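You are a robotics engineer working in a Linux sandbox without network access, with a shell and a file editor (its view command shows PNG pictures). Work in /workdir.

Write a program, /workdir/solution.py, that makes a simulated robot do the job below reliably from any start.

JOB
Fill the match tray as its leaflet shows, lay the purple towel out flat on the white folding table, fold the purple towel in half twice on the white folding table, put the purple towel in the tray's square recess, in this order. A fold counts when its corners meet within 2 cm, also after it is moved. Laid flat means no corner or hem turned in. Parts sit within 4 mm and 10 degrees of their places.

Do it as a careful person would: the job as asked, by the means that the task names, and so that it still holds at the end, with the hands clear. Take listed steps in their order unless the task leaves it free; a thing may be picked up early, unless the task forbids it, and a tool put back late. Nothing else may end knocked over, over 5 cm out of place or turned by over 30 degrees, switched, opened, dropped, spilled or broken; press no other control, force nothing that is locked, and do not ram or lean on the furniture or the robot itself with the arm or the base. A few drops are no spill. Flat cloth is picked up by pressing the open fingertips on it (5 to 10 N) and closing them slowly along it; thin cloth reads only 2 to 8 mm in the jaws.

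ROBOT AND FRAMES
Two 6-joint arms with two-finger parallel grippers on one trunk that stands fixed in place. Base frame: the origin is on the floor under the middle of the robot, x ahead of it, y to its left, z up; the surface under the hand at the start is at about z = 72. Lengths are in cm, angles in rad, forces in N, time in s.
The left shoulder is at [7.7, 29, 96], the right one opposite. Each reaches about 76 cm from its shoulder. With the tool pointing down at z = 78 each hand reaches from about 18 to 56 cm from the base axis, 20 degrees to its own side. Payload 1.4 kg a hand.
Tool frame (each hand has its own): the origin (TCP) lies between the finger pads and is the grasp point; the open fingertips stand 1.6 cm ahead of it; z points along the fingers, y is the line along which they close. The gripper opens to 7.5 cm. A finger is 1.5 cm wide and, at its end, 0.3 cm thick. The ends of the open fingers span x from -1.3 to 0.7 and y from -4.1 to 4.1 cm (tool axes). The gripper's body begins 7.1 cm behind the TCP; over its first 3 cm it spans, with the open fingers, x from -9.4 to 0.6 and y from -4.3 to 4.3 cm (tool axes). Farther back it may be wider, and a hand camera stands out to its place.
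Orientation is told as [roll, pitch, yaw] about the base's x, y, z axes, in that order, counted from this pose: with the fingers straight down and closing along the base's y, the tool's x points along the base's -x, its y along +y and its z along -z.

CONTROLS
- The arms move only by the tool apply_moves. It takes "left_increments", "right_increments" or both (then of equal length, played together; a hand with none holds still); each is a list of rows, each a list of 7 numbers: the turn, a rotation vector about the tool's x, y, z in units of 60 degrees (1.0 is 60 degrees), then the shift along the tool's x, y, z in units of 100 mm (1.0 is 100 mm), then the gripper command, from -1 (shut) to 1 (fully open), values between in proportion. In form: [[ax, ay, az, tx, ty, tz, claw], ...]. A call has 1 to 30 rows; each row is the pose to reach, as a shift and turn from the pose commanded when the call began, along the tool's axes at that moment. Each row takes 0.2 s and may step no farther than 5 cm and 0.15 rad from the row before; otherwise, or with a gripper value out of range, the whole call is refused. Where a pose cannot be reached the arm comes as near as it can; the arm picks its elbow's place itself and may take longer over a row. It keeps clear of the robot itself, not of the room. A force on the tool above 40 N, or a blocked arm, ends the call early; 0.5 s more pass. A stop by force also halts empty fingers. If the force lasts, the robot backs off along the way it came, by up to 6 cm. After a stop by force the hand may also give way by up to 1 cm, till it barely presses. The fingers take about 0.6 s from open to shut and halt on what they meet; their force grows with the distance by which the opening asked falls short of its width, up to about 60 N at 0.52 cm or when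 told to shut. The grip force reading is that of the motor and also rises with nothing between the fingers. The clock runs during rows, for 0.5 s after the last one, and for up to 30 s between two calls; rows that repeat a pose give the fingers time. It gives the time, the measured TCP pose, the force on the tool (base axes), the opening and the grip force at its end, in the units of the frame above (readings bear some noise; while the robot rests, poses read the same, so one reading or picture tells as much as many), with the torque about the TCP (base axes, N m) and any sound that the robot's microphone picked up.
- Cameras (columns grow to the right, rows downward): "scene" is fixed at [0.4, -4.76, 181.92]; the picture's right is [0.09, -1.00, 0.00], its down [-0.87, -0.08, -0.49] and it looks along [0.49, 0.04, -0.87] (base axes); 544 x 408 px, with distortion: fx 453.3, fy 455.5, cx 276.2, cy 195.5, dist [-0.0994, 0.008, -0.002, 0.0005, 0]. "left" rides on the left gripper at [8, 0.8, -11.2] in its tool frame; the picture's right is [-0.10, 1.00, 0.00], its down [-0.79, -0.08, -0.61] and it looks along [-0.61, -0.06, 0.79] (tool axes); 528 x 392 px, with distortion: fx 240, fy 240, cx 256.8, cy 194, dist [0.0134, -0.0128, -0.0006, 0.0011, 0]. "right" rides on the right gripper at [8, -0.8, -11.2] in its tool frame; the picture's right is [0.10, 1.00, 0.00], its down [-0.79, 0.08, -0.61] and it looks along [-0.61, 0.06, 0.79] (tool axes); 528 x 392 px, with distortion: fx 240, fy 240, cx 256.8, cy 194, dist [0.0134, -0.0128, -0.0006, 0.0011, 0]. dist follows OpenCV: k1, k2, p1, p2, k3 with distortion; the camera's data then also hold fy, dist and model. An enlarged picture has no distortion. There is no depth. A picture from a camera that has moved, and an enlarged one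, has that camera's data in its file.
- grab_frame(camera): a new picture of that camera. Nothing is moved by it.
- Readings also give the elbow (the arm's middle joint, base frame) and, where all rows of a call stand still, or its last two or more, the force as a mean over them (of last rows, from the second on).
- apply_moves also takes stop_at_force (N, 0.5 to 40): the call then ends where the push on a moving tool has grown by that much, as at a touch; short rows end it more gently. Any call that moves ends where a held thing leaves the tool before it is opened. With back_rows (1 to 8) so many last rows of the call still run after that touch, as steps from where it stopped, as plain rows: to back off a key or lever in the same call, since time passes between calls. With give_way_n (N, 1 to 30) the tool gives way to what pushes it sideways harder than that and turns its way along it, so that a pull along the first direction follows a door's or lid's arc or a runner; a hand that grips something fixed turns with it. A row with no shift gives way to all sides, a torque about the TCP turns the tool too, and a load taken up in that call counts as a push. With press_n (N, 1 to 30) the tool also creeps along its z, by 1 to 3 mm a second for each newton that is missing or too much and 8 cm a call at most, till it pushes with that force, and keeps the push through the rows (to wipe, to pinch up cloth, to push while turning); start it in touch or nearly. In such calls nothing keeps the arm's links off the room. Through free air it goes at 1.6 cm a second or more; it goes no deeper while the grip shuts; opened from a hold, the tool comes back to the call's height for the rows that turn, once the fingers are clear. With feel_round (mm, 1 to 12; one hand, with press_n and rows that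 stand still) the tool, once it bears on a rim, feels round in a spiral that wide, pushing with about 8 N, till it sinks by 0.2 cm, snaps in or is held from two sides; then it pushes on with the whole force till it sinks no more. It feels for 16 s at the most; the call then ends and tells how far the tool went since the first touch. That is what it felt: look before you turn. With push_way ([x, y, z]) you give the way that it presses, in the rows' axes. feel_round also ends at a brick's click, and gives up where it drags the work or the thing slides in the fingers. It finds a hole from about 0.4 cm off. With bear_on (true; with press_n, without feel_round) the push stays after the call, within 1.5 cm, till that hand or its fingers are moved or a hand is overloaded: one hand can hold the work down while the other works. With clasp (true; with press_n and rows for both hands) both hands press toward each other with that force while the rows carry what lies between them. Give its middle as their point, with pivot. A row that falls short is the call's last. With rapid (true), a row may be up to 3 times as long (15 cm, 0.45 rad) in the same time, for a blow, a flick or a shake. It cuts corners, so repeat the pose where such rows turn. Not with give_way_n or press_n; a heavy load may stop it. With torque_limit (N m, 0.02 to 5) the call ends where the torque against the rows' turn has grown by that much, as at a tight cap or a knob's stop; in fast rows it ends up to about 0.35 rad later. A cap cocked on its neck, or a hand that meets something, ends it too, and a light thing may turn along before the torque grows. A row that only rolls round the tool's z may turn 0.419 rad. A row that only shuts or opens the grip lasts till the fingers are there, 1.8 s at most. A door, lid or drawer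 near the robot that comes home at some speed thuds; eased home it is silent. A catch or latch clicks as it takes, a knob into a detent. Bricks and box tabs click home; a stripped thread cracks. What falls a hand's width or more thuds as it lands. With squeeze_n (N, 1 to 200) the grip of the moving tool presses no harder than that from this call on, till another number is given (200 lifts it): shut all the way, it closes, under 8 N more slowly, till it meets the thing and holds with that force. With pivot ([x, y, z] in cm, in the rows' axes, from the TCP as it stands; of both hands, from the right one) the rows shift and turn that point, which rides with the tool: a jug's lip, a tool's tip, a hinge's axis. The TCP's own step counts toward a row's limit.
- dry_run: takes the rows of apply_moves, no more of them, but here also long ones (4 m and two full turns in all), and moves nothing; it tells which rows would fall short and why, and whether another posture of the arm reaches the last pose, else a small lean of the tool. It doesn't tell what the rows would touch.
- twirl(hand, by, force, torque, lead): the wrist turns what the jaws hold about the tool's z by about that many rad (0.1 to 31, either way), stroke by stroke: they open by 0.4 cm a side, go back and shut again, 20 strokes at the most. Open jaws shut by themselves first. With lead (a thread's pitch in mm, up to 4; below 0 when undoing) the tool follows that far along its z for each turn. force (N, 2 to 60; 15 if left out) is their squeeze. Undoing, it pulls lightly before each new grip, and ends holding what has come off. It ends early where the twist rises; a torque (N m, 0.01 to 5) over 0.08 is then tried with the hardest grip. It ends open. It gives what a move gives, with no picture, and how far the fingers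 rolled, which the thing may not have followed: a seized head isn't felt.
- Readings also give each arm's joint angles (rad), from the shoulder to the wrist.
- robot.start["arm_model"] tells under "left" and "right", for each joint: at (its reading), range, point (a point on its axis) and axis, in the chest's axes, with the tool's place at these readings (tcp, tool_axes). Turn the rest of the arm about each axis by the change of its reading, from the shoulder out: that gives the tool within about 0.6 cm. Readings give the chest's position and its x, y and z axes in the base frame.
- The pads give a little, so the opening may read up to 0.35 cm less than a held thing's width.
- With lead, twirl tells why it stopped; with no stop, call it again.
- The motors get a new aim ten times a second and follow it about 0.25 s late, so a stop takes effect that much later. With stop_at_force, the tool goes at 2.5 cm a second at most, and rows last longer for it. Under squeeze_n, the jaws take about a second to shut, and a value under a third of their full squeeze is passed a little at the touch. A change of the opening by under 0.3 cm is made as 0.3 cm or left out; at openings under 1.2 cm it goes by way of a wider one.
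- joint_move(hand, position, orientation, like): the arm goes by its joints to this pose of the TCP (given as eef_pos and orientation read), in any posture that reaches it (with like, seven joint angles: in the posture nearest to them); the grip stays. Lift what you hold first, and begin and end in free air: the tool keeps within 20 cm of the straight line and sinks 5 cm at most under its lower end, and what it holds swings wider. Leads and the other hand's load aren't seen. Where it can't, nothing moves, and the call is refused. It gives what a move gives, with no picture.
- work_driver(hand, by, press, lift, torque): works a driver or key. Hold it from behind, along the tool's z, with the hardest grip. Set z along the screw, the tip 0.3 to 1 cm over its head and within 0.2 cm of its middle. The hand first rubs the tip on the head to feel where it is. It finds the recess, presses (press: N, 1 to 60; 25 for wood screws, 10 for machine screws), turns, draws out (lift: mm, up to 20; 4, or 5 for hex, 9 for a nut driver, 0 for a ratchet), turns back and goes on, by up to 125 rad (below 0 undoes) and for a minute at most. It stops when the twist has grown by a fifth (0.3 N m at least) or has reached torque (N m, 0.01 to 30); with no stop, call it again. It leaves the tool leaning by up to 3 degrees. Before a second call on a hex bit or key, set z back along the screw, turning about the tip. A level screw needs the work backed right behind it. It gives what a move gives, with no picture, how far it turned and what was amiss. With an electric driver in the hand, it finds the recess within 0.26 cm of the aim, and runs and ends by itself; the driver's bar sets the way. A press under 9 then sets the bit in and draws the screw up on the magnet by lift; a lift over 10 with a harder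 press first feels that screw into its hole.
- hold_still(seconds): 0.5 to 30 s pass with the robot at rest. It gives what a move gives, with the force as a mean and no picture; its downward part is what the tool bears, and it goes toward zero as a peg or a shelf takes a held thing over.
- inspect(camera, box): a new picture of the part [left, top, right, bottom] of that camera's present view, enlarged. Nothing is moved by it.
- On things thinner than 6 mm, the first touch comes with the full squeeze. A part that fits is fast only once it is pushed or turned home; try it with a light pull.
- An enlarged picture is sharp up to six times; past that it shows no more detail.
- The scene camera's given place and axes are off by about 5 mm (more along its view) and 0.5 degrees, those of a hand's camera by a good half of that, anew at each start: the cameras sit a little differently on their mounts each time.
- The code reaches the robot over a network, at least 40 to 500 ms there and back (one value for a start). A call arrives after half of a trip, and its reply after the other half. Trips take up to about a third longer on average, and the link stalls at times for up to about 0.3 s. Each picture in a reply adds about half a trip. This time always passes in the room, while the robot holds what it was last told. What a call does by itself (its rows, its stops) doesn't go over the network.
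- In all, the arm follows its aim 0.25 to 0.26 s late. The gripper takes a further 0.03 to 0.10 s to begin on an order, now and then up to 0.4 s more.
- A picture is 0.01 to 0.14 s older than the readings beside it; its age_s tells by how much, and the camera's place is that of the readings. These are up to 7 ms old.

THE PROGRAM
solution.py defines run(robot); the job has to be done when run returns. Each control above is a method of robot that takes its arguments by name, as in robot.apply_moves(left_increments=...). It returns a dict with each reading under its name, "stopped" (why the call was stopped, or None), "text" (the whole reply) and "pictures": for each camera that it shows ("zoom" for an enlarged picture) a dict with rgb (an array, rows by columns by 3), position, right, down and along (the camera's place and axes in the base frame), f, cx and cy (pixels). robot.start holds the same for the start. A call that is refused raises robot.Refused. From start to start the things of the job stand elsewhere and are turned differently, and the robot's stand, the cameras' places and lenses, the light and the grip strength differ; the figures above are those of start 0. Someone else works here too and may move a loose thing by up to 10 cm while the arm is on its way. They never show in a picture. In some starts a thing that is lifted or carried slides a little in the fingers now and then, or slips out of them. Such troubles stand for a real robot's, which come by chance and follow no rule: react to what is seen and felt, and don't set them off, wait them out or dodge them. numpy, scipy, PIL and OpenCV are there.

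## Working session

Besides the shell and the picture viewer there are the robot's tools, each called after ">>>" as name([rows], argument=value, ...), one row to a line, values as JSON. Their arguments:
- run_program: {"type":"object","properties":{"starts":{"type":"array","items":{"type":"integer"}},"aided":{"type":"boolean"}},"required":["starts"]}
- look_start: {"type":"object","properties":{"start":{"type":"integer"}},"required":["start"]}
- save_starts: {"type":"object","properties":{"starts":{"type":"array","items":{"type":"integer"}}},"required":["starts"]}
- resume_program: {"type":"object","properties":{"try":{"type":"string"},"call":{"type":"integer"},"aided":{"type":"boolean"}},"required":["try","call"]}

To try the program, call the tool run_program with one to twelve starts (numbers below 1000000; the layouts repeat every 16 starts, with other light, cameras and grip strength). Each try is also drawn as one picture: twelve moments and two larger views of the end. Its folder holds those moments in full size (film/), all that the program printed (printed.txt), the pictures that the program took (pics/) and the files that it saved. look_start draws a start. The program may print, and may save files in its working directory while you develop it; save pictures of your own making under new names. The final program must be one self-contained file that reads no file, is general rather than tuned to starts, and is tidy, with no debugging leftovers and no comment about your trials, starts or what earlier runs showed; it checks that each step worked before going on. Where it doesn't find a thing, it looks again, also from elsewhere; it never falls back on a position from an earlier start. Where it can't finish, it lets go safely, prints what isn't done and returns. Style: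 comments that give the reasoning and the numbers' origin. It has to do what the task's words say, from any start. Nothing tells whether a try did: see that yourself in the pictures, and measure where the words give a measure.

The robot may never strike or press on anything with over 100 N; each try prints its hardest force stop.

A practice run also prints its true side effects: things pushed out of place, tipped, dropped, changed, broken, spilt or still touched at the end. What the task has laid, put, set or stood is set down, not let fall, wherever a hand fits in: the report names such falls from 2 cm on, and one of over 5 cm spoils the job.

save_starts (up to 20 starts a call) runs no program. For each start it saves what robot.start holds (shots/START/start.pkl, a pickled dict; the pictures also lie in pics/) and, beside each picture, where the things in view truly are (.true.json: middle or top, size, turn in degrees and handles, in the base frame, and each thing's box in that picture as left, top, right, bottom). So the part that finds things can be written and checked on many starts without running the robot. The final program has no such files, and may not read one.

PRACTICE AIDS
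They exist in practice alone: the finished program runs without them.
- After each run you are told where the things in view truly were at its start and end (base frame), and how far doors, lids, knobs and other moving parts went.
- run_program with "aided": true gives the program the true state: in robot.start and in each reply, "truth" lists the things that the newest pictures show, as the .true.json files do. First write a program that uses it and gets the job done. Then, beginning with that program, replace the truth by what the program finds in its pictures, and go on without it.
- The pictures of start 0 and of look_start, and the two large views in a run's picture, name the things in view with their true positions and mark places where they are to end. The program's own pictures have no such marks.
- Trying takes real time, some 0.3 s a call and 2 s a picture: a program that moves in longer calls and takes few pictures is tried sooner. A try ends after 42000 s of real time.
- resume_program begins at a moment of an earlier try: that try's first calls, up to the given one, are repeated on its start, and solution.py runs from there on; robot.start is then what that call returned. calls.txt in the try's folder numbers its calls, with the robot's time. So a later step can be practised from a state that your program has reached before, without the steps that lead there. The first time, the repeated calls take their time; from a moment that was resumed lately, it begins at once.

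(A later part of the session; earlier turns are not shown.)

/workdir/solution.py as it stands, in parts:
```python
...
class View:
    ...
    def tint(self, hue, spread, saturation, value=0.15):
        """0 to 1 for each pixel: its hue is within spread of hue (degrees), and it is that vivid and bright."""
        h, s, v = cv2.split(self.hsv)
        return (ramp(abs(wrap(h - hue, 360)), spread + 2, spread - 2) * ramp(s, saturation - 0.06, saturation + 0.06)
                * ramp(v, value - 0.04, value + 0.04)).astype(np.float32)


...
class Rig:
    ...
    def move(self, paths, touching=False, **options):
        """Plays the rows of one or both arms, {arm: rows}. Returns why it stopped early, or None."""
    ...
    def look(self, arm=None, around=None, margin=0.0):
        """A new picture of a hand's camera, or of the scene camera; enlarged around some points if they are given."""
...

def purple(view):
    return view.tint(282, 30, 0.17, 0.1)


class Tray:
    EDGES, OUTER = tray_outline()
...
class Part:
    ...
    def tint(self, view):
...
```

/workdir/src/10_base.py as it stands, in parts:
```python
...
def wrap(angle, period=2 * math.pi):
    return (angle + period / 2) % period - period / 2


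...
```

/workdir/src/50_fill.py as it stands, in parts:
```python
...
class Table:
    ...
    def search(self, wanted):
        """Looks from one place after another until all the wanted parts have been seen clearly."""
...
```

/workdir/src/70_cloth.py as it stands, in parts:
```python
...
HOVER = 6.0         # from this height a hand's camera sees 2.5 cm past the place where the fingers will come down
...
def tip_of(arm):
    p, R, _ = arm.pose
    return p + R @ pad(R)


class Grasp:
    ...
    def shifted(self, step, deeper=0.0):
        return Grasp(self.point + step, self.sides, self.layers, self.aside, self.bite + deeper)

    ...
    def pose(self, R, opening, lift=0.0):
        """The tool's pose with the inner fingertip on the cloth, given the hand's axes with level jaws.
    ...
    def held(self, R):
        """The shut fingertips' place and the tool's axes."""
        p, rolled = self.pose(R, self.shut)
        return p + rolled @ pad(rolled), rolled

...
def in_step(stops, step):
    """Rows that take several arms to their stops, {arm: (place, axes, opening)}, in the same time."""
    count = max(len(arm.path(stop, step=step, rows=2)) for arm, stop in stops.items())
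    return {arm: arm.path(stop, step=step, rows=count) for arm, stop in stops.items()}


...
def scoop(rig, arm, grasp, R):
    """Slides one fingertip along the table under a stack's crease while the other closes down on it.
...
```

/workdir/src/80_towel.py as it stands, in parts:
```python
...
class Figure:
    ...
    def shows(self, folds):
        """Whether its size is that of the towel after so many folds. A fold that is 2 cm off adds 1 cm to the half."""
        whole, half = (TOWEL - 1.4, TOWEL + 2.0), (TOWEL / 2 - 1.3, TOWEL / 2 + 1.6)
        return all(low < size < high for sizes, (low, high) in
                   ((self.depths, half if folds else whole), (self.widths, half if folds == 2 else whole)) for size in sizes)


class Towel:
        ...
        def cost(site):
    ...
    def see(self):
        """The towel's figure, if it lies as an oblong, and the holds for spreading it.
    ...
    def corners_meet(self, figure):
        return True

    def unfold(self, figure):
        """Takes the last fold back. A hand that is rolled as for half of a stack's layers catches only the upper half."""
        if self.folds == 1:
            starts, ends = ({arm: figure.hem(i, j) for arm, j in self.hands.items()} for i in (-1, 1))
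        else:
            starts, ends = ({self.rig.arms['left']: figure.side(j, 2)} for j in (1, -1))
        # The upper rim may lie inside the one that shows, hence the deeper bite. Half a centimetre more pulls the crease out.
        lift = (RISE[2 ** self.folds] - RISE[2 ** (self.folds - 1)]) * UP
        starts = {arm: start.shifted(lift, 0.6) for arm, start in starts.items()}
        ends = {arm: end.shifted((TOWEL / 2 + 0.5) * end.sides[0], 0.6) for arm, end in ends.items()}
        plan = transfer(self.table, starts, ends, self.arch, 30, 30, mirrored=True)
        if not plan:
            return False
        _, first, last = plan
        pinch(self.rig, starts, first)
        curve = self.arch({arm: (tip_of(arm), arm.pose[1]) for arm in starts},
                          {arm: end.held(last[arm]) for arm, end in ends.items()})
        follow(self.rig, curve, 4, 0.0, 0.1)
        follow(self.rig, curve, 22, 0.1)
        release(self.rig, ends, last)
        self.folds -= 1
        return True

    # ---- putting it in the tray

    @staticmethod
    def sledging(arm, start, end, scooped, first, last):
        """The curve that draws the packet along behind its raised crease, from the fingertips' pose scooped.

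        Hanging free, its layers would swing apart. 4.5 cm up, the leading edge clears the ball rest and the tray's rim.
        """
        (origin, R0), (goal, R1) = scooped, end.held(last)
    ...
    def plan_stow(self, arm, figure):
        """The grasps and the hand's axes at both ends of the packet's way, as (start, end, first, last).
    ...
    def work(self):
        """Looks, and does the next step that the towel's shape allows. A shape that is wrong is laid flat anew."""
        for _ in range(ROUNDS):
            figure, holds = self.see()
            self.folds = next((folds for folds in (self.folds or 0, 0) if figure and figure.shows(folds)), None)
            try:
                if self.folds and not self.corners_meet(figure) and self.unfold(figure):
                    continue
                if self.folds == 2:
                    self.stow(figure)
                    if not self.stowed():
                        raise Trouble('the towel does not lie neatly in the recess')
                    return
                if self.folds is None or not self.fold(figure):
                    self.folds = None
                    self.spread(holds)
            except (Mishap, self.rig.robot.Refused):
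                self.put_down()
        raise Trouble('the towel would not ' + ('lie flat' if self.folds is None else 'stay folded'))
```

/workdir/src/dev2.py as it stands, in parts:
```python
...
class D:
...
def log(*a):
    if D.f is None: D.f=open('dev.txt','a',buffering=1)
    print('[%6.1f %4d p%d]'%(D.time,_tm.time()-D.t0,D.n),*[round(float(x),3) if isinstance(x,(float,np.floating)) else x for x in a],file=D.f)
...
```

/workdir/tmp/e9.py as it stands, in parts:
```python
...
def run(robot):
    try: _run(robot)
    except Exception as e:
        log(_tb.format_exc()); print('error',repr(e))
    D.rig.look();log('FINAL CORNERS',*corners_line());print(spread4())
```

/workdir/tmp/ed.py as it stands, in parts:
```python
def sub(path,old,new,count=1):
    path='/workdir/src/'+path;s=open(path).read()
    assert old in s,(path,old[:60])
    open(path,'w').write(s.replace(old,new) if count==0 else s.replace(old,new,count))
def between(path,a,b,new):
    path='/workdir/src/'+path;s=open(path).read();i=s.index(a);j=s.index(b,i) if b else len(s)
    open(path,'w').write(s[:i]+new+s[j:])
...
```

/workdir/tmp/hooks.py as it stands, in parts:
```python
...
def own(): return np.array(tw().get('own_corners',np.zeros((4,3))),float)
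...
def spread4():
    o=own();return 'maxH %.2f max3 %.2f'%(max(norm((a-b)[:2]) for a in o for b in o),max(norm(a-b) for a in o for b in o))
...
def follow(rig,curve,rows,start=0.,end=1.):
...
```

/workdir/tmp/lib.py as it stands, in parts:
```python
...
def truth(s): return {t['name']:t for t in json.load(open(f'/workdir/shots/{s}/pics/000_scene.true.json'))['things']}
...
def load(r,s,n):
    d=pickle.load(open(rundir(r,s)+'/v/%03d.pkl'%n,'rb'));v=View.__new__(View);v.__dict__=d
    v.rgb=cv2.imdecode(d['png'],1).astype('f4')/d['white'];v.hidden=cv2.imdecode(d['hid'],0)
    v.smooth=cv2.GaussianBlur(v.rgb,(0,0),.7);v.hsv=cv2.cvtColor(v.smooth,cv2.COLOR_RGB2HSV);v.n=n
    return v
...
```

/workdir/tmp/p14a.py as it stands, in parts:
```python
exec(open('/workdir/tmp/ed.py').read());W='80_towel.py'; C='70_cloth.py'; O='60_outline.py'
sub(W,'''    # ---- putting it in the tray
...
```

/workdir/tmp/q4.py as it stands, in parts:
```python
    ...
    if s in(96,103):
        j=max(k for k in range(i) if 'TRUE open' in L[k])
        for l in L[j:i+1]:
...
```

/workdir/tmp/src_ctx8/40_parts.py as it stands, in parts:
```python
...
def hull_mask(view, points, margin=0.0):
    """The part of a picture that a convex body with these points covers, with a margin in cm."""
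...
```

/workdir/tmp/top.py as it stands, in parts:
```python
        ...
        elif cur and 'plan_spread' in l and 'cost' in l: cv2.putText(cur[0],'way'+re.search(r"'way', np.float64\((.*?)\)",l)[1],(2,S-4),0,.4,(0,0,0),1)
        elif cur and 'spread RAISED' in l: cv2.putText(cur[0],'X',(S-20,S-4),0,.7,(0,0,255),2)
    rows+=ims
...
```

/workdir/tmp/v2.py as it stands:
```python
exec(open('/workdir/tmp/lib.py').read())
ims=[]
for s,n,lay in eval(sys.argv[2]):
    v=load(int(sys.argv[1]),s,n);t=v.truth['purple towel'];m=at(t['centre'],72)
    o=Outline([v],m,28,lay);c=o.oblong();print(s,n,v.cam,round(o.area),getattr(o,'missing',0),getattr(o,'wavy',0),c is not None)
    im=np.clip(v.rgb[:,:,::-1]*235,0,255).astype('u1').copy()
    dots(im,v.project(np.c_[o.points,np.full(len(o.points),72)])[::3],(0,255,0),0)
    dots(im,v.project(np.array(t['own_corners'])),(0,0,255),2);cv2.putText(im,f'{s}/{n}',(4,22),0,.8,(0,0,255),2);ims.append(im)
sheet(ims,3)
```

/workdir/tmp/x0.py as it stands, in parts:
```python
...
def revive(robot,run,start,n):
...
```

```bash
cd /workdir; cat tmp/x0.py; cat tmp/x4.py; grep -n -E 'p(9[7-9]|10[0-3])\]' runs/026_start126/dev.txt | cut -c1-120; awk 'NR>=338 && NR<=362' runs/026_start126/calls.txt | cut -c1-110
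```

```text
# ---- resume harness
def revive(robot,run,start,n):
    class F: pass
    f=F();f.start=_pk.load(open('/workdir/shots/%d/start.pkl'%start,'rb'));f.Refused=robot.Refused
    rig=Rig(f);rig.robot=_Spy(robot)
    d=_pk.load(open('/workdir/runs/%03d_start%d/v/%03d.pkl'%(run,start,n),'rb'));assert d['cam']=='scene'
    rig.scene.c,rig.scene.R=d['c'],d['R']
    for s,a in rig.arms.items():
        for k in('offset','shift','eye','eye_axes','opening'): setattr(a,k,d['arms'][s][k])
    rig.take(rig.robot.hold_still(seconds=0.5))
    for a in rig.arms.values(): a.command=forward(a.side,a.read);rig.renew(a)
    t=d['truth']['wooden match tray'];tray=Tray(*t['centre'][:2],(t['yaw']+90)*DEG);table=Table(rig,tray)
    for p in table.parts: p.centre,p.axes,p.seated=p.seat(tray),tray.axes,True
    w=Towel.__new__(Towel);w.table,w.rig=table,rig;w.hands=dict(zip(rig.arms.values(),(1,-1)));w.tried=[];w.folds=None
    w.chart=Chart((10,-70),(75,80),.5);w.bare=np.full(w.chart.xy.shape[:2],9,"f4");w.middle=at(d['truth']['purple towel']['centre'],TABLE);w.site=Figure.upright(w.middle,TOWEL/2,0.)
    return w
def peek(rig,label,arm=None,point=None):
    D.tag=label
    if arm: rig.look(arm,[tip_of(arm) if point is None else point],7)
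    else: rig.look()
    D.tag='';log('PEEK',label,own().tolist())
    return own()
def run(robot):
    try: experiment(robot)
    except Exception as e: log(_tb.format_exc());print('error',repr(e))

def pk(label):
    D.rig.look();log('RES',label,packet(),'mid',np.array(tw()['centre']))
def scoop(rig,arm,g,roll,b):
    R0=attitude(g.yaw if abs(wrap(g.yaw))<1.6 else g.yaw+math.pi,10*DEG)
    approach(rig,{arm:(*g.pose(R0,g.wide,HOVER),g.wide)})
    g=g.found_by(rig,arm) or g
    way=g.inward;R=rot(roll*np.cross(way,UP))@R0;w0=3.3/math.sin(roll)
    def pose(inside,opening,lift=0.):
        outer=g.rim+inside*way+(0.3+lift)*UP
        return outer-R@(g.finger(R0,opening)*[1,-1,1]),R
    def note(l):
        p,Q,_=arm.pose;fi=g.finger(R0,arm.gap);i,o=p+Q@fi-g.rim,p+Q@(fi*[1,-1,1])-g.rim
        log('      ',l,'inner %.2f z %.2f outer %.2f z %.2f gap %.2f'%(i@way,i[2],o@way,o[2],arm.gap),'F',arm.force)
    rig.move({arm:arm.path((*pose(-1.2,w0,3.5),w0),(*pose(-1.2,w0,0.6),w0),step=1.6)},touching=True);note('low')
    F=-3*UP+1.5*way
    rig.move({arm:[(*arm.pushing(*pose(-1.2,w0),-s*3*UP),w0) for s in(0,.5,1)]},touching=True);note('down')
    rig.move({arm:[(*arm.pushing(*pose(x,w0),F),w0) for x in np.linspace(-1.2,b-w0*math.cos(roll),6)]},touching=True);note('in');pk('   in')
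    ops=[*np.linspace(w0,1.6,int((w0-1.6)/.33)+1)[1:],0.,0.,0.]
    rig.move({arm:[(*arm.pushing(*pose(b-max(o,1.1)*math.cos(roll),max(o,1.1)),F-2*UP),o) for o in ops]},True,squeeze_n=200);note('shut')
    D.tag='scooped';rig.look(arm,[tip_of(arm)],8);D.tag='';log('RES    shut',packet())
    return g,R0
def cycle(rig,arm,g,roll,b,carry,step=3.0):
    g,R0=scoop(rig,arm,g,roll*DEG,b);way=g.inward;axis=np.cross(way,UP)
    end=g.shifted(-step*way);start=tip_of(arm);goal=end.held(R0)[0]
    def curve(t):
        r=np.interp(t,(0,.1,.5,.75,1),(roll,roll,carry,carry,30))*DEG
        xy=start+np.interp(t,(0,.2,.7,1),(0,-.15,.8,1))*(goal-start)
        return {arm:(at(xy,np.interp(t,(0,.3,.7,1),(start[2],TABLE+4.5,TABLE+4.5,goal[2]))),rot(r*axis)@R0)}
    try: follow(rig,curve,22)
    except Mishap: log('RES lost')
    gap=arm.gap
    release(rig,{arm:end},{arm:R0});pk('cycle roll %d b %.1f carry %d gap %.2f'%(roll,b,carry,gap))
    return end
def nudge(rig,arm,g,inside,depth,slide):
    R0=attitude(g.yaw if abs(wrap(g.yaw))<1.6 else g.yaw+math.pi,10*DEG);p=g.rim+inside*g.inward
    rig.move({arm:arm.path((*tip_pose(arm,at(p,TABLE+5),R0),3.0))})
    rig.move({arm:arm.path((*tip_pose(arm,at(p,TABLE+depth),R0),3.0),step=.7)},True);log('      nudge down',tip_of(arm)-p,arm.force)
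    q=p+slide*g.inward
    rig.move({arm:arm.path((*tip_pose(arm,at(q,TABLE+depth),R0),3.0),step=.4)},True);log('      nudge slid',tip_of(arm)-p,arm.force)
    rig.move({arm:arm.path((*tip_pose(arm,at(tip_of(arm),TABLE+6),R0),3.0),step=1.5)});pk('nudge inside %.1f depth %.1f slide %.1f'%(inside,depth,slide))
def experiment(robot):
    w=revive(robot,18,10,16);w.folds=2;rig=w.rig;arm=rig.arms['right']
    fig,_=w.see();pk('start');g=fig.side(-1,4)
    BITE[4]=2.2;g=g.shifted(0*UP)
    g=cycle(rig,arm,g,55,2.8,30)
    g=cycle(rig,arm,g,55,2.8,0)
    g=cycle(rig,arm,g,45,2.4,0)
    nudge(rig,arm,g,8,1.7,2.0)
    g=cycle(rig,arm,g.shifted(g.inward),57,3.8,15)
    print('ok')
223:[ 589.1 2740 p97]    own [[30.4, 20.7, 77.0], [31.0, 21.6, 77.5], [30.9, 27.0, 73.0], [29.9, 26.8, 72.3]] maxH 6.32 
224:[ 592.7 2802 p97]        release l inner 3.61 z 0.77 outer -1.24 z 0.31 gap 4.87 F [ 0.7 -0.2 -1.3]
225:[ 594.1 2814 p97]        release l inner 3.51 z 6.83 outer -1.34 z 6.39 gap 4.87 F [-0.3  0.6 -0.9]
226:[ 594.1 2814 p97] fold True
227:[ 598.1 2831 p99]    outline area 163 seen 1.00 miss 0.60 wavy 0.05 (array([12.56, 12.38]), array([12.58, 13.68])) e
228:[ 598.1 2831 p99] see folds 2 True [np.float64(0.23), np.float64(0.19), np.float64(0.19), 0.19] 
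230:[ 602.9 2848 p101] closeups fold2 CORNERS open 0.28 top 76.0 [[29.6, 26.5, 74.1], [30.4, 27.9, 73.1], [31.0, 27.2, 7
231:[ 602.9 2848 p101] corners_meet true 1.612
232:[ 610.2 2872 p102] fit q 0.976 dc [-0.01 -0.17  0.13] dR [-0.07 -0.1  -0.49]
233:[ 610.2 2872 p102] plan_stow (-9, 4) (0, 4) end [-12.66  -6.84  72.4 ]
234:[ 614.5 2887 p103] found_by right [28.38 14.7  72.  ] [0.1 0.8 0. ] to true [ 1.12 11.    2.1 ]
235:[ 622.4 2945 p103] scoop gap 0.88 tip [35.41 17.09 73.06] F [-0.69 -1.81  3.61]
236:[ 624.6 2979 p103] follow 8 [('r', array([34.68, 11.6 , 76.81]), 'off', array([0.05, 0.36, 0.31]), 0.88)]
338 554.7 s apply_moves
339 556.1 s apply_moves
340 560.5 s apply_moves
341 563.5 s apply_moves
342 564.9 s apply_moves
343 565.0 s grab_frame
344 565.2 s inspect
345 565.5 s inspect
346 565.7 s inspect
347 569.0 s apply_moves
348 571.4 s apply_moves
349 571.5 s inspect
350 571.6 s inspect
351 574.6 s apply_moves
352 574.7 s inspect
353 576.2 s apply_moves
354 577.4 s apply_moves
355 578.8 s apply_moves
356 581.6 s apply_moves
357 583.0 s apply_moves
358 586.8 s apply_moves
359 586.9 s inspect
360 589.1 s apply_moves
361 589.2 s inspect
362 590.3 s apply_moves
```

```bash
cd /workdir; cat > tmp/pl.py <<'E'
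# pl.py RUN: every spread plan with its turn, cost and outcome
import re,sys,glob,numpy as np
array=np.array
rows=[]
for f in sorted(glob.glob(f'/workdir/runs/{sys.argv[1]}_start*/dev.txt')):
    s=f.split('start')[1].split('/')[0];cur=None;op=0
    for l in open(f):
        if 'TRUE open' in l or 'FINAL CORNERS' in l:
            op=float(l.split('open')[1].split()[0])
            if cur: rows.append(cur+[op]);cur=None
        m=re.search(r'p(\d+)\] plan_spread (\[.*?\)\)\]) (\[.cost.*)',l)
        if m:
            g=eval(m[2]);p=eval(m[3])
            d=g[0][1]-g[-1][1];side=np.degrees(np.arctan2(d[0],-d[1]))
            cur=[s+'/'+m[1],len(g),[k for k,_ in g],round(side),p[1],int(p[3]),[(a[0],b,c) for a,b,c in p[4]],op,'ok']
        if 'spread RAISED' in l and cur: cur[-1]='X'
for r in sorted(rows,key=lambda r:(r[1],abs(r[3])>45 and abs(r[3])<135,r[3])):
    if r[1]==2: print(*r[:1],*r[2:6],str(r[6]).replace(' ','').replace("'",''),*r[7:])
print([(r[0],r[7],r[8],r[9]) for r in rows if r[1]==1])
E
python3 tmp/pl.py 026
```

```text
117/103 [2, 2] -179 1.6 -1 [(l,(-85,25),(-90,25)),(r,(89,31),(90,31))] 0.54 ok 0.55
121/75 [2, 2] -178 1.2 -1 [(l,(-101,18),(-98,18)),(r,(-250,31),(82,31))] 0.83 ok 1.0
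117/98 [2, 2] -177 0.3 -1 [(l,(-87,10),(-90,10)),(r,(-42,2),(-45,2))] 0.52 ok 0.54
117/89 [2, 2] -173 1.1 -1 [(l,(-86,25),(-90,25)),(r,(-262,25),(90,25))] 0.52 ok 0.52
115/66 [2, 2] -172 1.1 -1 [(l,(-96,18),(-98,25)),(r,(1,10),(-53,2))] 0.88 ok 0.86
112/84 [2, 2] -162 2.0 -1 [(l,(63,2),(32,10)),(r,(-208,31),(82,31))] 0.76 ok 0.73
125/96 [2, 2] -154 0.7 -1 [(l,(-68,18),(-98,18)),(r,(-235,25),(82,25))] 0.52 ok 1.0
119/113 [2, 2] -143 1.6 -1 [(l,(-56,31),(-90,31)),(r,(-227,25),(90,25))] 0.65 ok 1.0
116/69 [2, 2] -26 0.9 1 [(l,(-117,18),(-98,18)),(r,(61,25),(82,25))] 0.63 ok 0.99
123/65 [2, 2] -23 2.8 1 [(l,(-112,18),(-98,18)),(r,(62,36),(72,41))] 0.62 ok 1.0
115/100 [2, 2] -15 2.3 1 [(l,(-101,18),(-98,18)),(r,(68,31),(72,41))] 0.52 ok 0.96
123/88 [2, 2] -15 2.9 1 [(l,(-105,10),(-98,10)),(r,(66,41),(72,41))] 0.56 ok 1.0
125/91 [2, 2] -10 1.8 1 [(l,(-101,18),(-98,18)),(r,(81,36),(82,36))] 0.53 ok 0.52
121/103 [2, 2] -9 1.6 1 [(l,(-96,10),(-98,10)),(r,(79,36),(82,36))] 0.53 ok 0.46
112/101 [2, 2] -8 1.6 1 [(l,(-96,25),(-98,25)),(r,(80,31),(82,31))] 1.0 ok 1.0
123/116 [2, 2] -7 2.7 1 [(l,(-93,18),(-98,18)),(r,(81,36),(72,41))] 0.59 ok 1.0
113/89 [2, 2] -6 1.2 1 [(l,(-96,18),(-90,18)),(r,(83,31),(90,31))] 1.0 ok 0.98
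126/77 [2, 2] -6 1.2 1 [(l,(-95,18),(-98,18)),(r,(81,31),(82,31))] 0.93 ok 0.99
117/108 [2, 2] -3 1.6 1 [(l,(-91,25),(-90,25)),(r,(85,31),(90,31))] 0.55 ok 0.64
121/108 [2, 2] -3 1.4 1 [(l,(-97,10),(-98,10)),(r,(75,31),(72,31))] 0.46 ok 0.46
117/94 [2, 2] 0 1.6 1 [(l,(-86,10),(-90,10)),(r,(87,36),(90,36))] 0.52 X 0.52
117/120 [2, 2] 4 1.5 1 [(l,(-44,10),(-45,10)),(r,(81,31),(80,31))] 1.0 ok 0.99
113/67 [2, 2] 7 2.1 1 [(l,(-81,18),(-90,18)),(r,(83,36),(80,36))] 0.78 ok 0.99
119/107 [2, 2] 13 1.6 1 [(l,(-78,25),(-90,25)),(r,(-259,31),(90,31))] 0.5 ok 0.65
119/72 [2, 2] 25 3.9 1 [(l,(-4,31),(-80,36)),(r,(-265,41),(90,41))] 0.68 ok 0.79
118/99 [2, 2] 32 3.5 1 [(l,(-52,18),(-98,18)),(r,(87,41),(52,41))] 0.74 ok 1.0
124/67 [2, 2] 44 1.7 1 [(l,(-59,18),(-90,18)),(r,(-230,25),(70,31))] 0.38 ok 0.99
121/70 [2, 1] 151 1.9 1 [(l,(-120,10),(-98,10)),(r,(60,36),(82,36))] 0.52 ok 0.83
112/79 [2, 1] 154 1.3 1 [(l,(-117,18),(-98,18)),(r,(63,31),(82,31))] 0.53 ok 0.76
112/96 [2, 2] 155 3.1 -1 [(l,(-105,36),(-88,36)),(r,(72,10),(-268,10))] 0.94 ok 1.0
115/72 [2, 1] 159 2.5 1 [(l,(-112,18),(-98,18)),(r,(68,31),(72,41))] 0.86 ok 1.0
123/111 [2, 2] 164 1.6 -1 [(l,(-107,10),(-98,10)),(r,(75,36),(82,36))] 0.57 ok 0.59
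121/115 [2, 1] 165 5.1 1 [(l,(-97,31),(-78,41)),(r,(83,41),(72,41))] 0.46 ok 0.98
118/76 [2, 1] 169 1.2 1 [(l,(-103,18),(-98,18)),(r,(77,31),(82,31))] 0.82 ok 0.99
119/100 [2, 2] 170 1.1 -1 [(l,(-101,25),(-90,25)),(r,(83,25),(90,25))] 0.54 ok 0.5
115/95 [2, 2] 171 1.6 -1 [(l,(-98,10),(-98,10)),(r,(82,36),(82,36))] 0.52 ok 0.52
121/98 [2, 2] 171 1.1 -1 [(l,(-100,25),(-98,25)),(r,(83,25),(82,25))] 0.52 ok 0.53
119/77 [2, 2] -104 1.3 -1 [(l,(-17,10),(-90,10)),(r,(44,18),(-35,-7))] 0.79 ok 1.0
115/107 [2, 2] -100 7.7 -1 [(l,(-52,36),(-98,25)),(r,(31,36),(-48,2))] 0.96 ok 1.0
112/108 [2, 2] -98 4.1 -1 [(l,(-64,10),(-123,10)),(r,(-226,25),(62,36))] 1.0 ok 0.85
113/108 [2, 2] -96 2.4 -1 [(l,(-27,18),(-110,18)),(r,(47,18),(-45,2))] 0.99 ok 1.0
112/116 [2, 2] -90 3.4 1 [(l,(-44,18),(42,18)),(r,(-53,-7),(37,18))] 0.85 ok 0.85
113/101 [2, 2] -90 3.4 -1 [(l,(-60,31),(-125,25)),(r,(-220,10),(40,10))] 0.95 ok 0.99
113/94 [2, 2] -88 4.5 -1 [(l,(-62,36),(-125,25)),(r,(-216,10),(40,10))] 0.98 ok 0.95
113/74 [2, 2] -87 2.9 -1 [(l,(-39,18),(-130,18)),(r,(61,18),(-45,2))] 0.99 X 0.99
113/82 [2, 2] -83 5.6 -1 [(l,(3,41),(-90,41)),(r,(52,31),(-50,2))] 0.84 ok 1.0
117/66 [2, 2] 55 3.1 1 [(l,(-23,10),(-90,10)),(r,(63,41),(25,25))] 0.6 ok 1.0
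121/62 [2, 2] 72 5.3 -1 [(l,(-67,25),(42,18)),(r,(59,41),(-213,25))] 0.52 X 0.52
121/66 [2, 2] 73 5.3 -1 [(l,(-67,25),(42,18)),(r,(58,41),(-213,25))] 0.52 X 0.52
112/71 [2, 2] 75 5.3 -1 [(l,(-61,36),(37,10)),(r,(30,36),(-248,25))] 0.53 X 0.53
112/75 [2, 2] 76 5.6 -1 [(l,(-66,36),(37,10)),(r,(35,41),(-248,25))] 0.53 X 0.53
117/62 [2, 2] 77 6.6 1 [(l,(84,2),(-5,2)),(r,(18,41),(-30,36))] 0.53 X 0.6
116/65 [2, 2] 78 5.5 -1 [(l,(-61,18),(42,18)),(r,(39,41),(-238,41))] 0.63 X 0.63
124/63 [2, 2] 79 4.9 1 [(l,(80,2),(-15,10)),(r,(16,36),(-40,25))] 0.55 X 0.38
125/68 [2, 2] 81 4.5 -1 [(l,(-61,25),(37,10)),(r,(42,41),(-248,25))] 0.6 ok 1.0
112/89 [2, 2] 82 2.4 -1 [(l,(-74,31),(47,18)),(r,(61,31),(82,25))] 0.73 ok 0.94
118/83 [2, 2] 82 5.5 -1 [(l,(-47,31),(37,10)),(r,(32,41),(-248,25))] 0.99 X 0.74
113/78 [2, 2] 91 4.2 -1 [(l,(12,-7),(90,-15)),(r,(67,36),(-225,18))] 0.99 X 0.84
118/94 [2, 2] 103 4.8 -1 [(l,(-65,36),(37,10)),(r,(59,10),(-238,10))] 0.37 ok 0.74
118/90 [2, 2] 112 2.0 -1 [(l,(-11,10),(82,2)),(r,(43,36),(-233,36))] 0.74 X 0.37
117/113 [2, 2] 120 1.8 -1 [(l,(-32,10),(40,2)),(r,(52,18),(90,18))] 0.64 ok 1.0
126/70 [2, 2] 130 4.2 -1 [(l,(-22,41),(37,10)),(r,(42,36),(-233,31))] 0.39 ok 0.93
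115/61 [2, 2] 131 4.7 -1 [(l,(-2,25),(32,10)),(r,(57,41),(-243,41))] 0.39 ok 0.88
119/64 [2, 1] 131 5.6 -1 [(l,(-98,36),(-60,36)),(r,(42,41),(90,41))] 0.43 ok 0.68
118/69 [2, 2] 132 6.7 -1 [(l,(-3,41),(42,10)),(r,(68,41),(-233,36))] 0.39 ok 0.82
[('112/67', 0.36, 'ok', 0.53), ('113/63', 0.35, 'ok', 0.78), ('116/61', 0.41, 'ok', 0.63), ('117/58', 0.36, 'ok', 0.53), ('118/121', 0.27, 'ok', 0.38), ('118/127', 0.38, 'ok', 0.37), ('121/58', 0.36, 'ok', 0.52), ('123/61', 0.41, 'ok', 0.62), ('124/59', 0.36, 'ok', 0.55), ('125/64', 0.39, 'ok', 0.6)]
```

```bash
cd /workdir; awk 'NR>=363 && NR<=380' runs/026_start126/calls.txt | cut -c1-110; ls shots | tr '\n' ' '; grep -n "def vantage" -A14 src/30_tray.py; grep -n "RECESS" src/30_tray.py | head; python3 - <<'E'
exec(open('/workdir/tmp/lib.py').read())
for s,n in (113,71),(113,86),(112,105),(117,117),(119,81),(123,69),(124,71),(125,72),(113,88),(112,107):
    v=load(26,s,n);t=v.truth['purple towel'];o=np.array(t['own_corners'])
    ins=hull_mask(v,o.mean(0)+.93*(o-o.mean(0)))>0;ring_=(hull_mask(v,o,2.5)>0)&~(hull_mask(v,o,.7)>0)
    h,sat,val=cv2.split(v.hsv);near=abs(wrap(h-282,360))<32
    print(s,n,v.cam,'in sat',np.percentile(sat[ins],[.1,1,5,50]),'hue',np.percentile(h[ins],[.1,1,50,99]),'| out purple-hued sat',np.percentile((sat*near)[ring_],[50,95,99,99.9]))
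E
```

```text
363 592.7 s apply_moves
364 594.1 s apply_moves
365 598.1 s apply_moves
366 598.2 s grab_frame
367 598.4 s inspect
368 598.8 s inspect
369 602.9 s apply_moves
370 603.0 s inspect
371 606.8 s apply_moves
372 610.2 s apply_moves
373 610.3 s grab_frame
374 614.5 s apply_moves
375 614.5 s inspect
376 617.3 s apply_moves
377 618.6 s apply_moves
378 622.4 s apply_moves
379 624.6 s apply_moves
380 624.7 s inspect
0 1 10 11 12 13 14 15 2 3 4 5 6 7 8 9 183:def vantage(arm, target, yaw, tilt, distance, off_axis=17 * DEG):
184-    """The tool pose that shows a point from that far away; by default where the fingers leave the picture free."""
185-    R = attitude(yaw, tilt)
186-    return target - R @ (distance * np.array([-math.sin(off_axis), 0, math.cos(off_axis)]) + arm.eye), R
187-
188-
189-def bare_table(*views, towel_too=False):
190-    """A chart of the table, and on it how far (cm) each place is from anything that is not plain, white table.
191-
192-    With towel_too, the towel and its shadow count as table.
193-    """
194-    chart, bare = Chart((10, -70), (75, 80), 0.5), False
195-    for view in views:
196-        white = (view.hsv[..., 2] > 0.55) & (view.hsv[..., 1] < 0.2) & (view.hidden == 0)
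197-        bare |= chart.draw(view, white.astype(np.float32), TABLE) > 0.6
81:RECESS_U, RECESS_HALF = -6.5, (9.5, 9.8)
90:    inner = [oblong(at((RECESS_U, 0), TRAY_TOP), RECESS_HALF, 0.7)]
135:            felt = (abs(u - RECESS_U) < RECESS_HALF[0]) & (abs(v) < RECESS_HALF[1])
113 71 scene in sat [0.15 0.18 0.2  0.23] hue [271.34 272.72 275.22 279.35] | out purple-hued sat [0.   0.   0.   0.01]
113 86 scene in sat [0.13 0.17 0.2  0.23] hue [268.12 272.05 275.11 279.46] | out purple-hued sat [0.   0.   0.   0.01]
112 105 scene in sat [0.15 0.19 0.21 0.25] hue [274.96 276.05 278.17 280.92] | out purple-hued sat [0.   0.   0.01 0.01]
117 117 scene in sat [0.41 0.45 0.45 0.46] hue [278.72 279.14 280.39 281.67] | out purple-hued sat [0.   0.45 0.48 0.49]
119 81 scene in sat [0.43 0.45 0.45 0.47] hue [276.15 276.69 278.39 280.23] | out purple-hued sat [0.   0.01 0.01 0.02]
123 69 scene in sat [0.37 0.38 0.39 0.4 ] hue [279.5  279.91 281.19 283.02] | out purple-hued sat [0.   0.   0.   0.01]
124 71 scene in sat [0.28 0.37 0.4  0.41] hue [279.3  279.61 280.66 282.23] | out purple-hued sat [0.   0.   0.01 0.01]
125 72 scene in sat [0.44 0.44 0.45 0.46] hue [275.98 276.25 277.15 278.08] | out purple-hued sat [0.   0.   0.   0.05]
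113 88 right in sat [0.3  0.31 0.33 0.39] hue [280.08 280.59 282.52 285.26] | out purple-hued sat [0.   0.   0.01 0.01]
112 107 right in sat [0.33 0.35 0.36 0.41] hue [279.68 280.08 281.72 284.76] | out purple-hued sat [0.   0.01 0.01 0.01]
```

>>> save_starts(starts=[126])

```text
shots/126: start.pkl, pics/000_scene.true.json, pics/000_right.true.json, pics/000_left.true.json
```

```bash
cd /workdir; cat > tmp/p14b.py <<'E'
exec(open('/workdir/tmp/ed.py').read());W='80_towel.py'; C='70_cloth.py'; O='60_outline.py'
between(W,"    def unfold(self, figure):","    # ---- putting it in the tray","")
sub(W,'''                if self.folds and not self.corners_meet(figure) and self.unfold(figure):
                    continue
''','''                if self.folds and not self.corners_meet(figure):
                    self.folds = None
''')
sub(T,'''def purple(view):
    return view.tint(282, 30, 0.17, 0.1)
''','''def purple(view):
    """Where the towel shows. Seen at a slant it has a pale sheen, so the limit follows how vivid it looks."""
    vivid = view.hsv[..., 1][view.tint(282, 30, 0.15, 0.2) > 0.5]
    return view.tint(282, 30, min(0.17, 0.42 * np.median(vivid)) if len(vivid) > 200 else 0.17, 0.1)
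''')
E
python3 tmp/p14b.py; sed -i "/spy(Towel,'unfold')/d" tmp/hooks.py
cat > tmp/x5.py <<'E'

def pk(label,arm=None):
    if arm: D.tag=label;D.rig.look(arm,[own().mean(0),tip_of(arm)],6);D.tag=''
    else: D.rig.look()
    o=own()[ORDER];log('RES',label.ljust(10),*(np.round(q-o[3]*[1,1,0]-[0,0,72.3],1) for q in o[:3]),'A',o[3],spread4(),*(['tip',tip_of(arm),'F',arm.force,'gap',arm.gap] if arm else []))
SHOTS=False
def setup(robot):
    global ORDER
    w=revive(robot,26,126,98);w.folds=2;rig=w.rig;arm=rig.arms['right']
    fig,_=w.see();ORDER=np.argsort(-own()[:,2]);pk('start')
    return w,rig,arm,fig
def experiment(robot):
    w,rig,arm,fig=setup(robot)
    start,end,first,last=w.plan_stow(arm,fig)
    scoop(rig,arm,start,first);pk('scooped',arm)
    curve=w.sledging(arm,start,end,(tip_of(arm),arm.pose[1]),first,last)
    ts=(0,.15,.3,.5,.7,.85,.93,1.)
    for a,b in zip(ts,ts[1:]):
        follow(rig,curve,max(4,int(40*(b-a))),a,b);pk('t=%.2f'%b,arm)
    g=end.shifted(tip_of(arm)-end.held(last)[0])
    for op in (1.7,2.2,2.8,3.5):
        rig.move({arm:[(*g.pose(last,op),op)]*2},touching=True);pk('open %.1f'%op,arm)
    rig.move(in_step({arm:(*g.pose(last,3.5,HOVER),3.5)},1.5));pk('up',arm)
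    print('ok')
E
./build.sh src/[1-9]0_*.py src/dev2.py tmp/hooks.py tmp/x0.py tmp/x5.py; python3 -c "exec(open('solution.py').read())"; python3 tmp/v2.py 26 "[(113,71,1),(113,86,1),(113,93,1),(113,98,1),(112,105,1),(112,100,1),(118,120,4),(113,105,1),(117,117,1)]"
```

```text
113 71 scene 649 0.7189536930236128 0.14338196882054507 True
113 86 scene 648 0.405014521575784 0.1862465844539364 True
113 93 scene 649 0.26417922003573846 0.15720431035004362 True
113 98 scene 618 0.5071720333769121 0.2929392387506721 True
112 105 scene 642 0.4817630653058855 0.15221323262148903 True
112 100 scene 643 0.5159659167150425 0.1408211259423846 True
118 120 scene 139 0.3242001635856718 0.15865170975288068 True
113 105 scene 636 0.5210466123538984 0.3237933605449739 True
117 117 scene 648 1.7692348027716525 0.184667684103567 False
```

```bash
cd /workdir && wc -l src/*.py && cat tmp/x5.py && cat tmp/x0.py
```

```text
   227 src/10_base.py
   326 src/20_rig.py
   364 src/30_tray.py
   192 src/40_parts.py
   497 src/50_fill.py
   126 src/60_outline.py
   307 src/70_cloth.py
   397 src/80_towel.py
    34 src/90_main.py
   111 src/base.py
    46 src/dev.py
    87 src/dev2.py
  2714 total

def pk(label,arm=None):
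    if arm: D.tag=label;D.rig.look(arm,[own().mean(0),tip_of(arm)],6);D.tag=''
    else: D.rig.look()
    o=own()[ORDER];log('RES',label.ljust(10),*(np.round(q-o[3]*[1,1,0]-[0,0,72.3],1) for q in o[:3]),'A',o[3],spread4(),*(['tip',tip_of(arm),'F',arm.force,'gap',arm.gap] if arm else []))
SHOTS=False
def setup(robot):
    global ORDER
    w=revive(robot,26,126,98);w.folds=2;rig=w.rig;arm=rig.arms['right']
    fig,_=w.see();ORDER=np.argsort(-own()[:,2]);pk('start')
    return w,rig,arm,fig
def experiment(robot):
    w,rig,arm,fig=setup(robot)
    start,end,first,last=w.plan_stow(arm,fig)
    scoop(rig,arm,start,first);pk('scooped',arm)
    curve=w.sledging(arm,start,end,(tip_of(arm),arm.pose[1]),first,last)
    ts=(0,.15,.3,.5,.7,.85,.93,1.)
    for a,b in zip(ts,ts[1:]):
        follow(rig,curve,max(4,int(40*(b-a))),a,b);pk('t=%.2f'%b,arm)
    g=end.shifted(tip_of(arm)-end.held(last)[0])
    for op in (1.7,2.2,2.8,3.5):
        rig.move({arm:[(*g.pose(last,op),op)]*2},touching=True);pk('open %.1f'%op,arm)
    rig.move(in_step({arm:(*g.pose(last,3.5,HOVER),3.5)},1.5));pk('up',arm)
    print('ok')

# ---- resume harness
def revive(robot,run,start,n):
    class F: pass
    f=F();f.start=_pk.load(open('/workdir/shots/%d/start.pkl'%start,'rb'));f.Refused=robot.Refused
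    rig=Rig(f);rig.robot=_Spy(robot)
    d=_pk.load(open('/workdir/runs/%03d_start%d/v/%03d.pkl'%(run,start,n),'rb'));assert d['cam']=='scene'
    rig.scene.c,rig.scene.R=d['c'],d['R']
    for s,a in rig.arms.items():
        for k in('offset','shift','eye','eye_axes','opening'): setattr(a,k,d['arms'][s][k])
    rig.take(rig.robot.hold_still(seconds=0.5))
    for a in rig.arms.values(): a.command=forward(a.side,a.read);rig.renew(a)
    t=d['truth']['wooden match tray'];tray=Tray(*t['centre'][:2],(t['yaw']+90)*DEG);table=Table(rig,tray)
    for p in table.parts: p.centre,p.axes,p.seated=p.seat(tray),tray.axes,True
    w=Towel.__new__(Towel);w.table,w.rig=table,rig;w.hands=dict(zip(rig.arms.values(),(1,-1)));w.tried=[];w.folds=None
    w.chart=Chart((10,-70),(75,80),.5);w.bare=np.full(w.chart.xy.shape[:2],9,"f4");w.middle=at(d['truth']['purple towel']['centre'],TABLE);w.site=Figure.upright(w.middle,TOWEL/2,0.)
    return w
def peek(rig,label,arm=None,point=None):
    D.tag=label
    if arm: rig.look(arm,[tip_of(arm) if point is None else point],7)
    else: rig.look()
    D.tag='';log('PEEK',label,own().tolist())
    return own()
def run(robot):
    try: experiment(robot)
    except Exception as e: log(_tb.format_exc());print('error',repr(e))
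```

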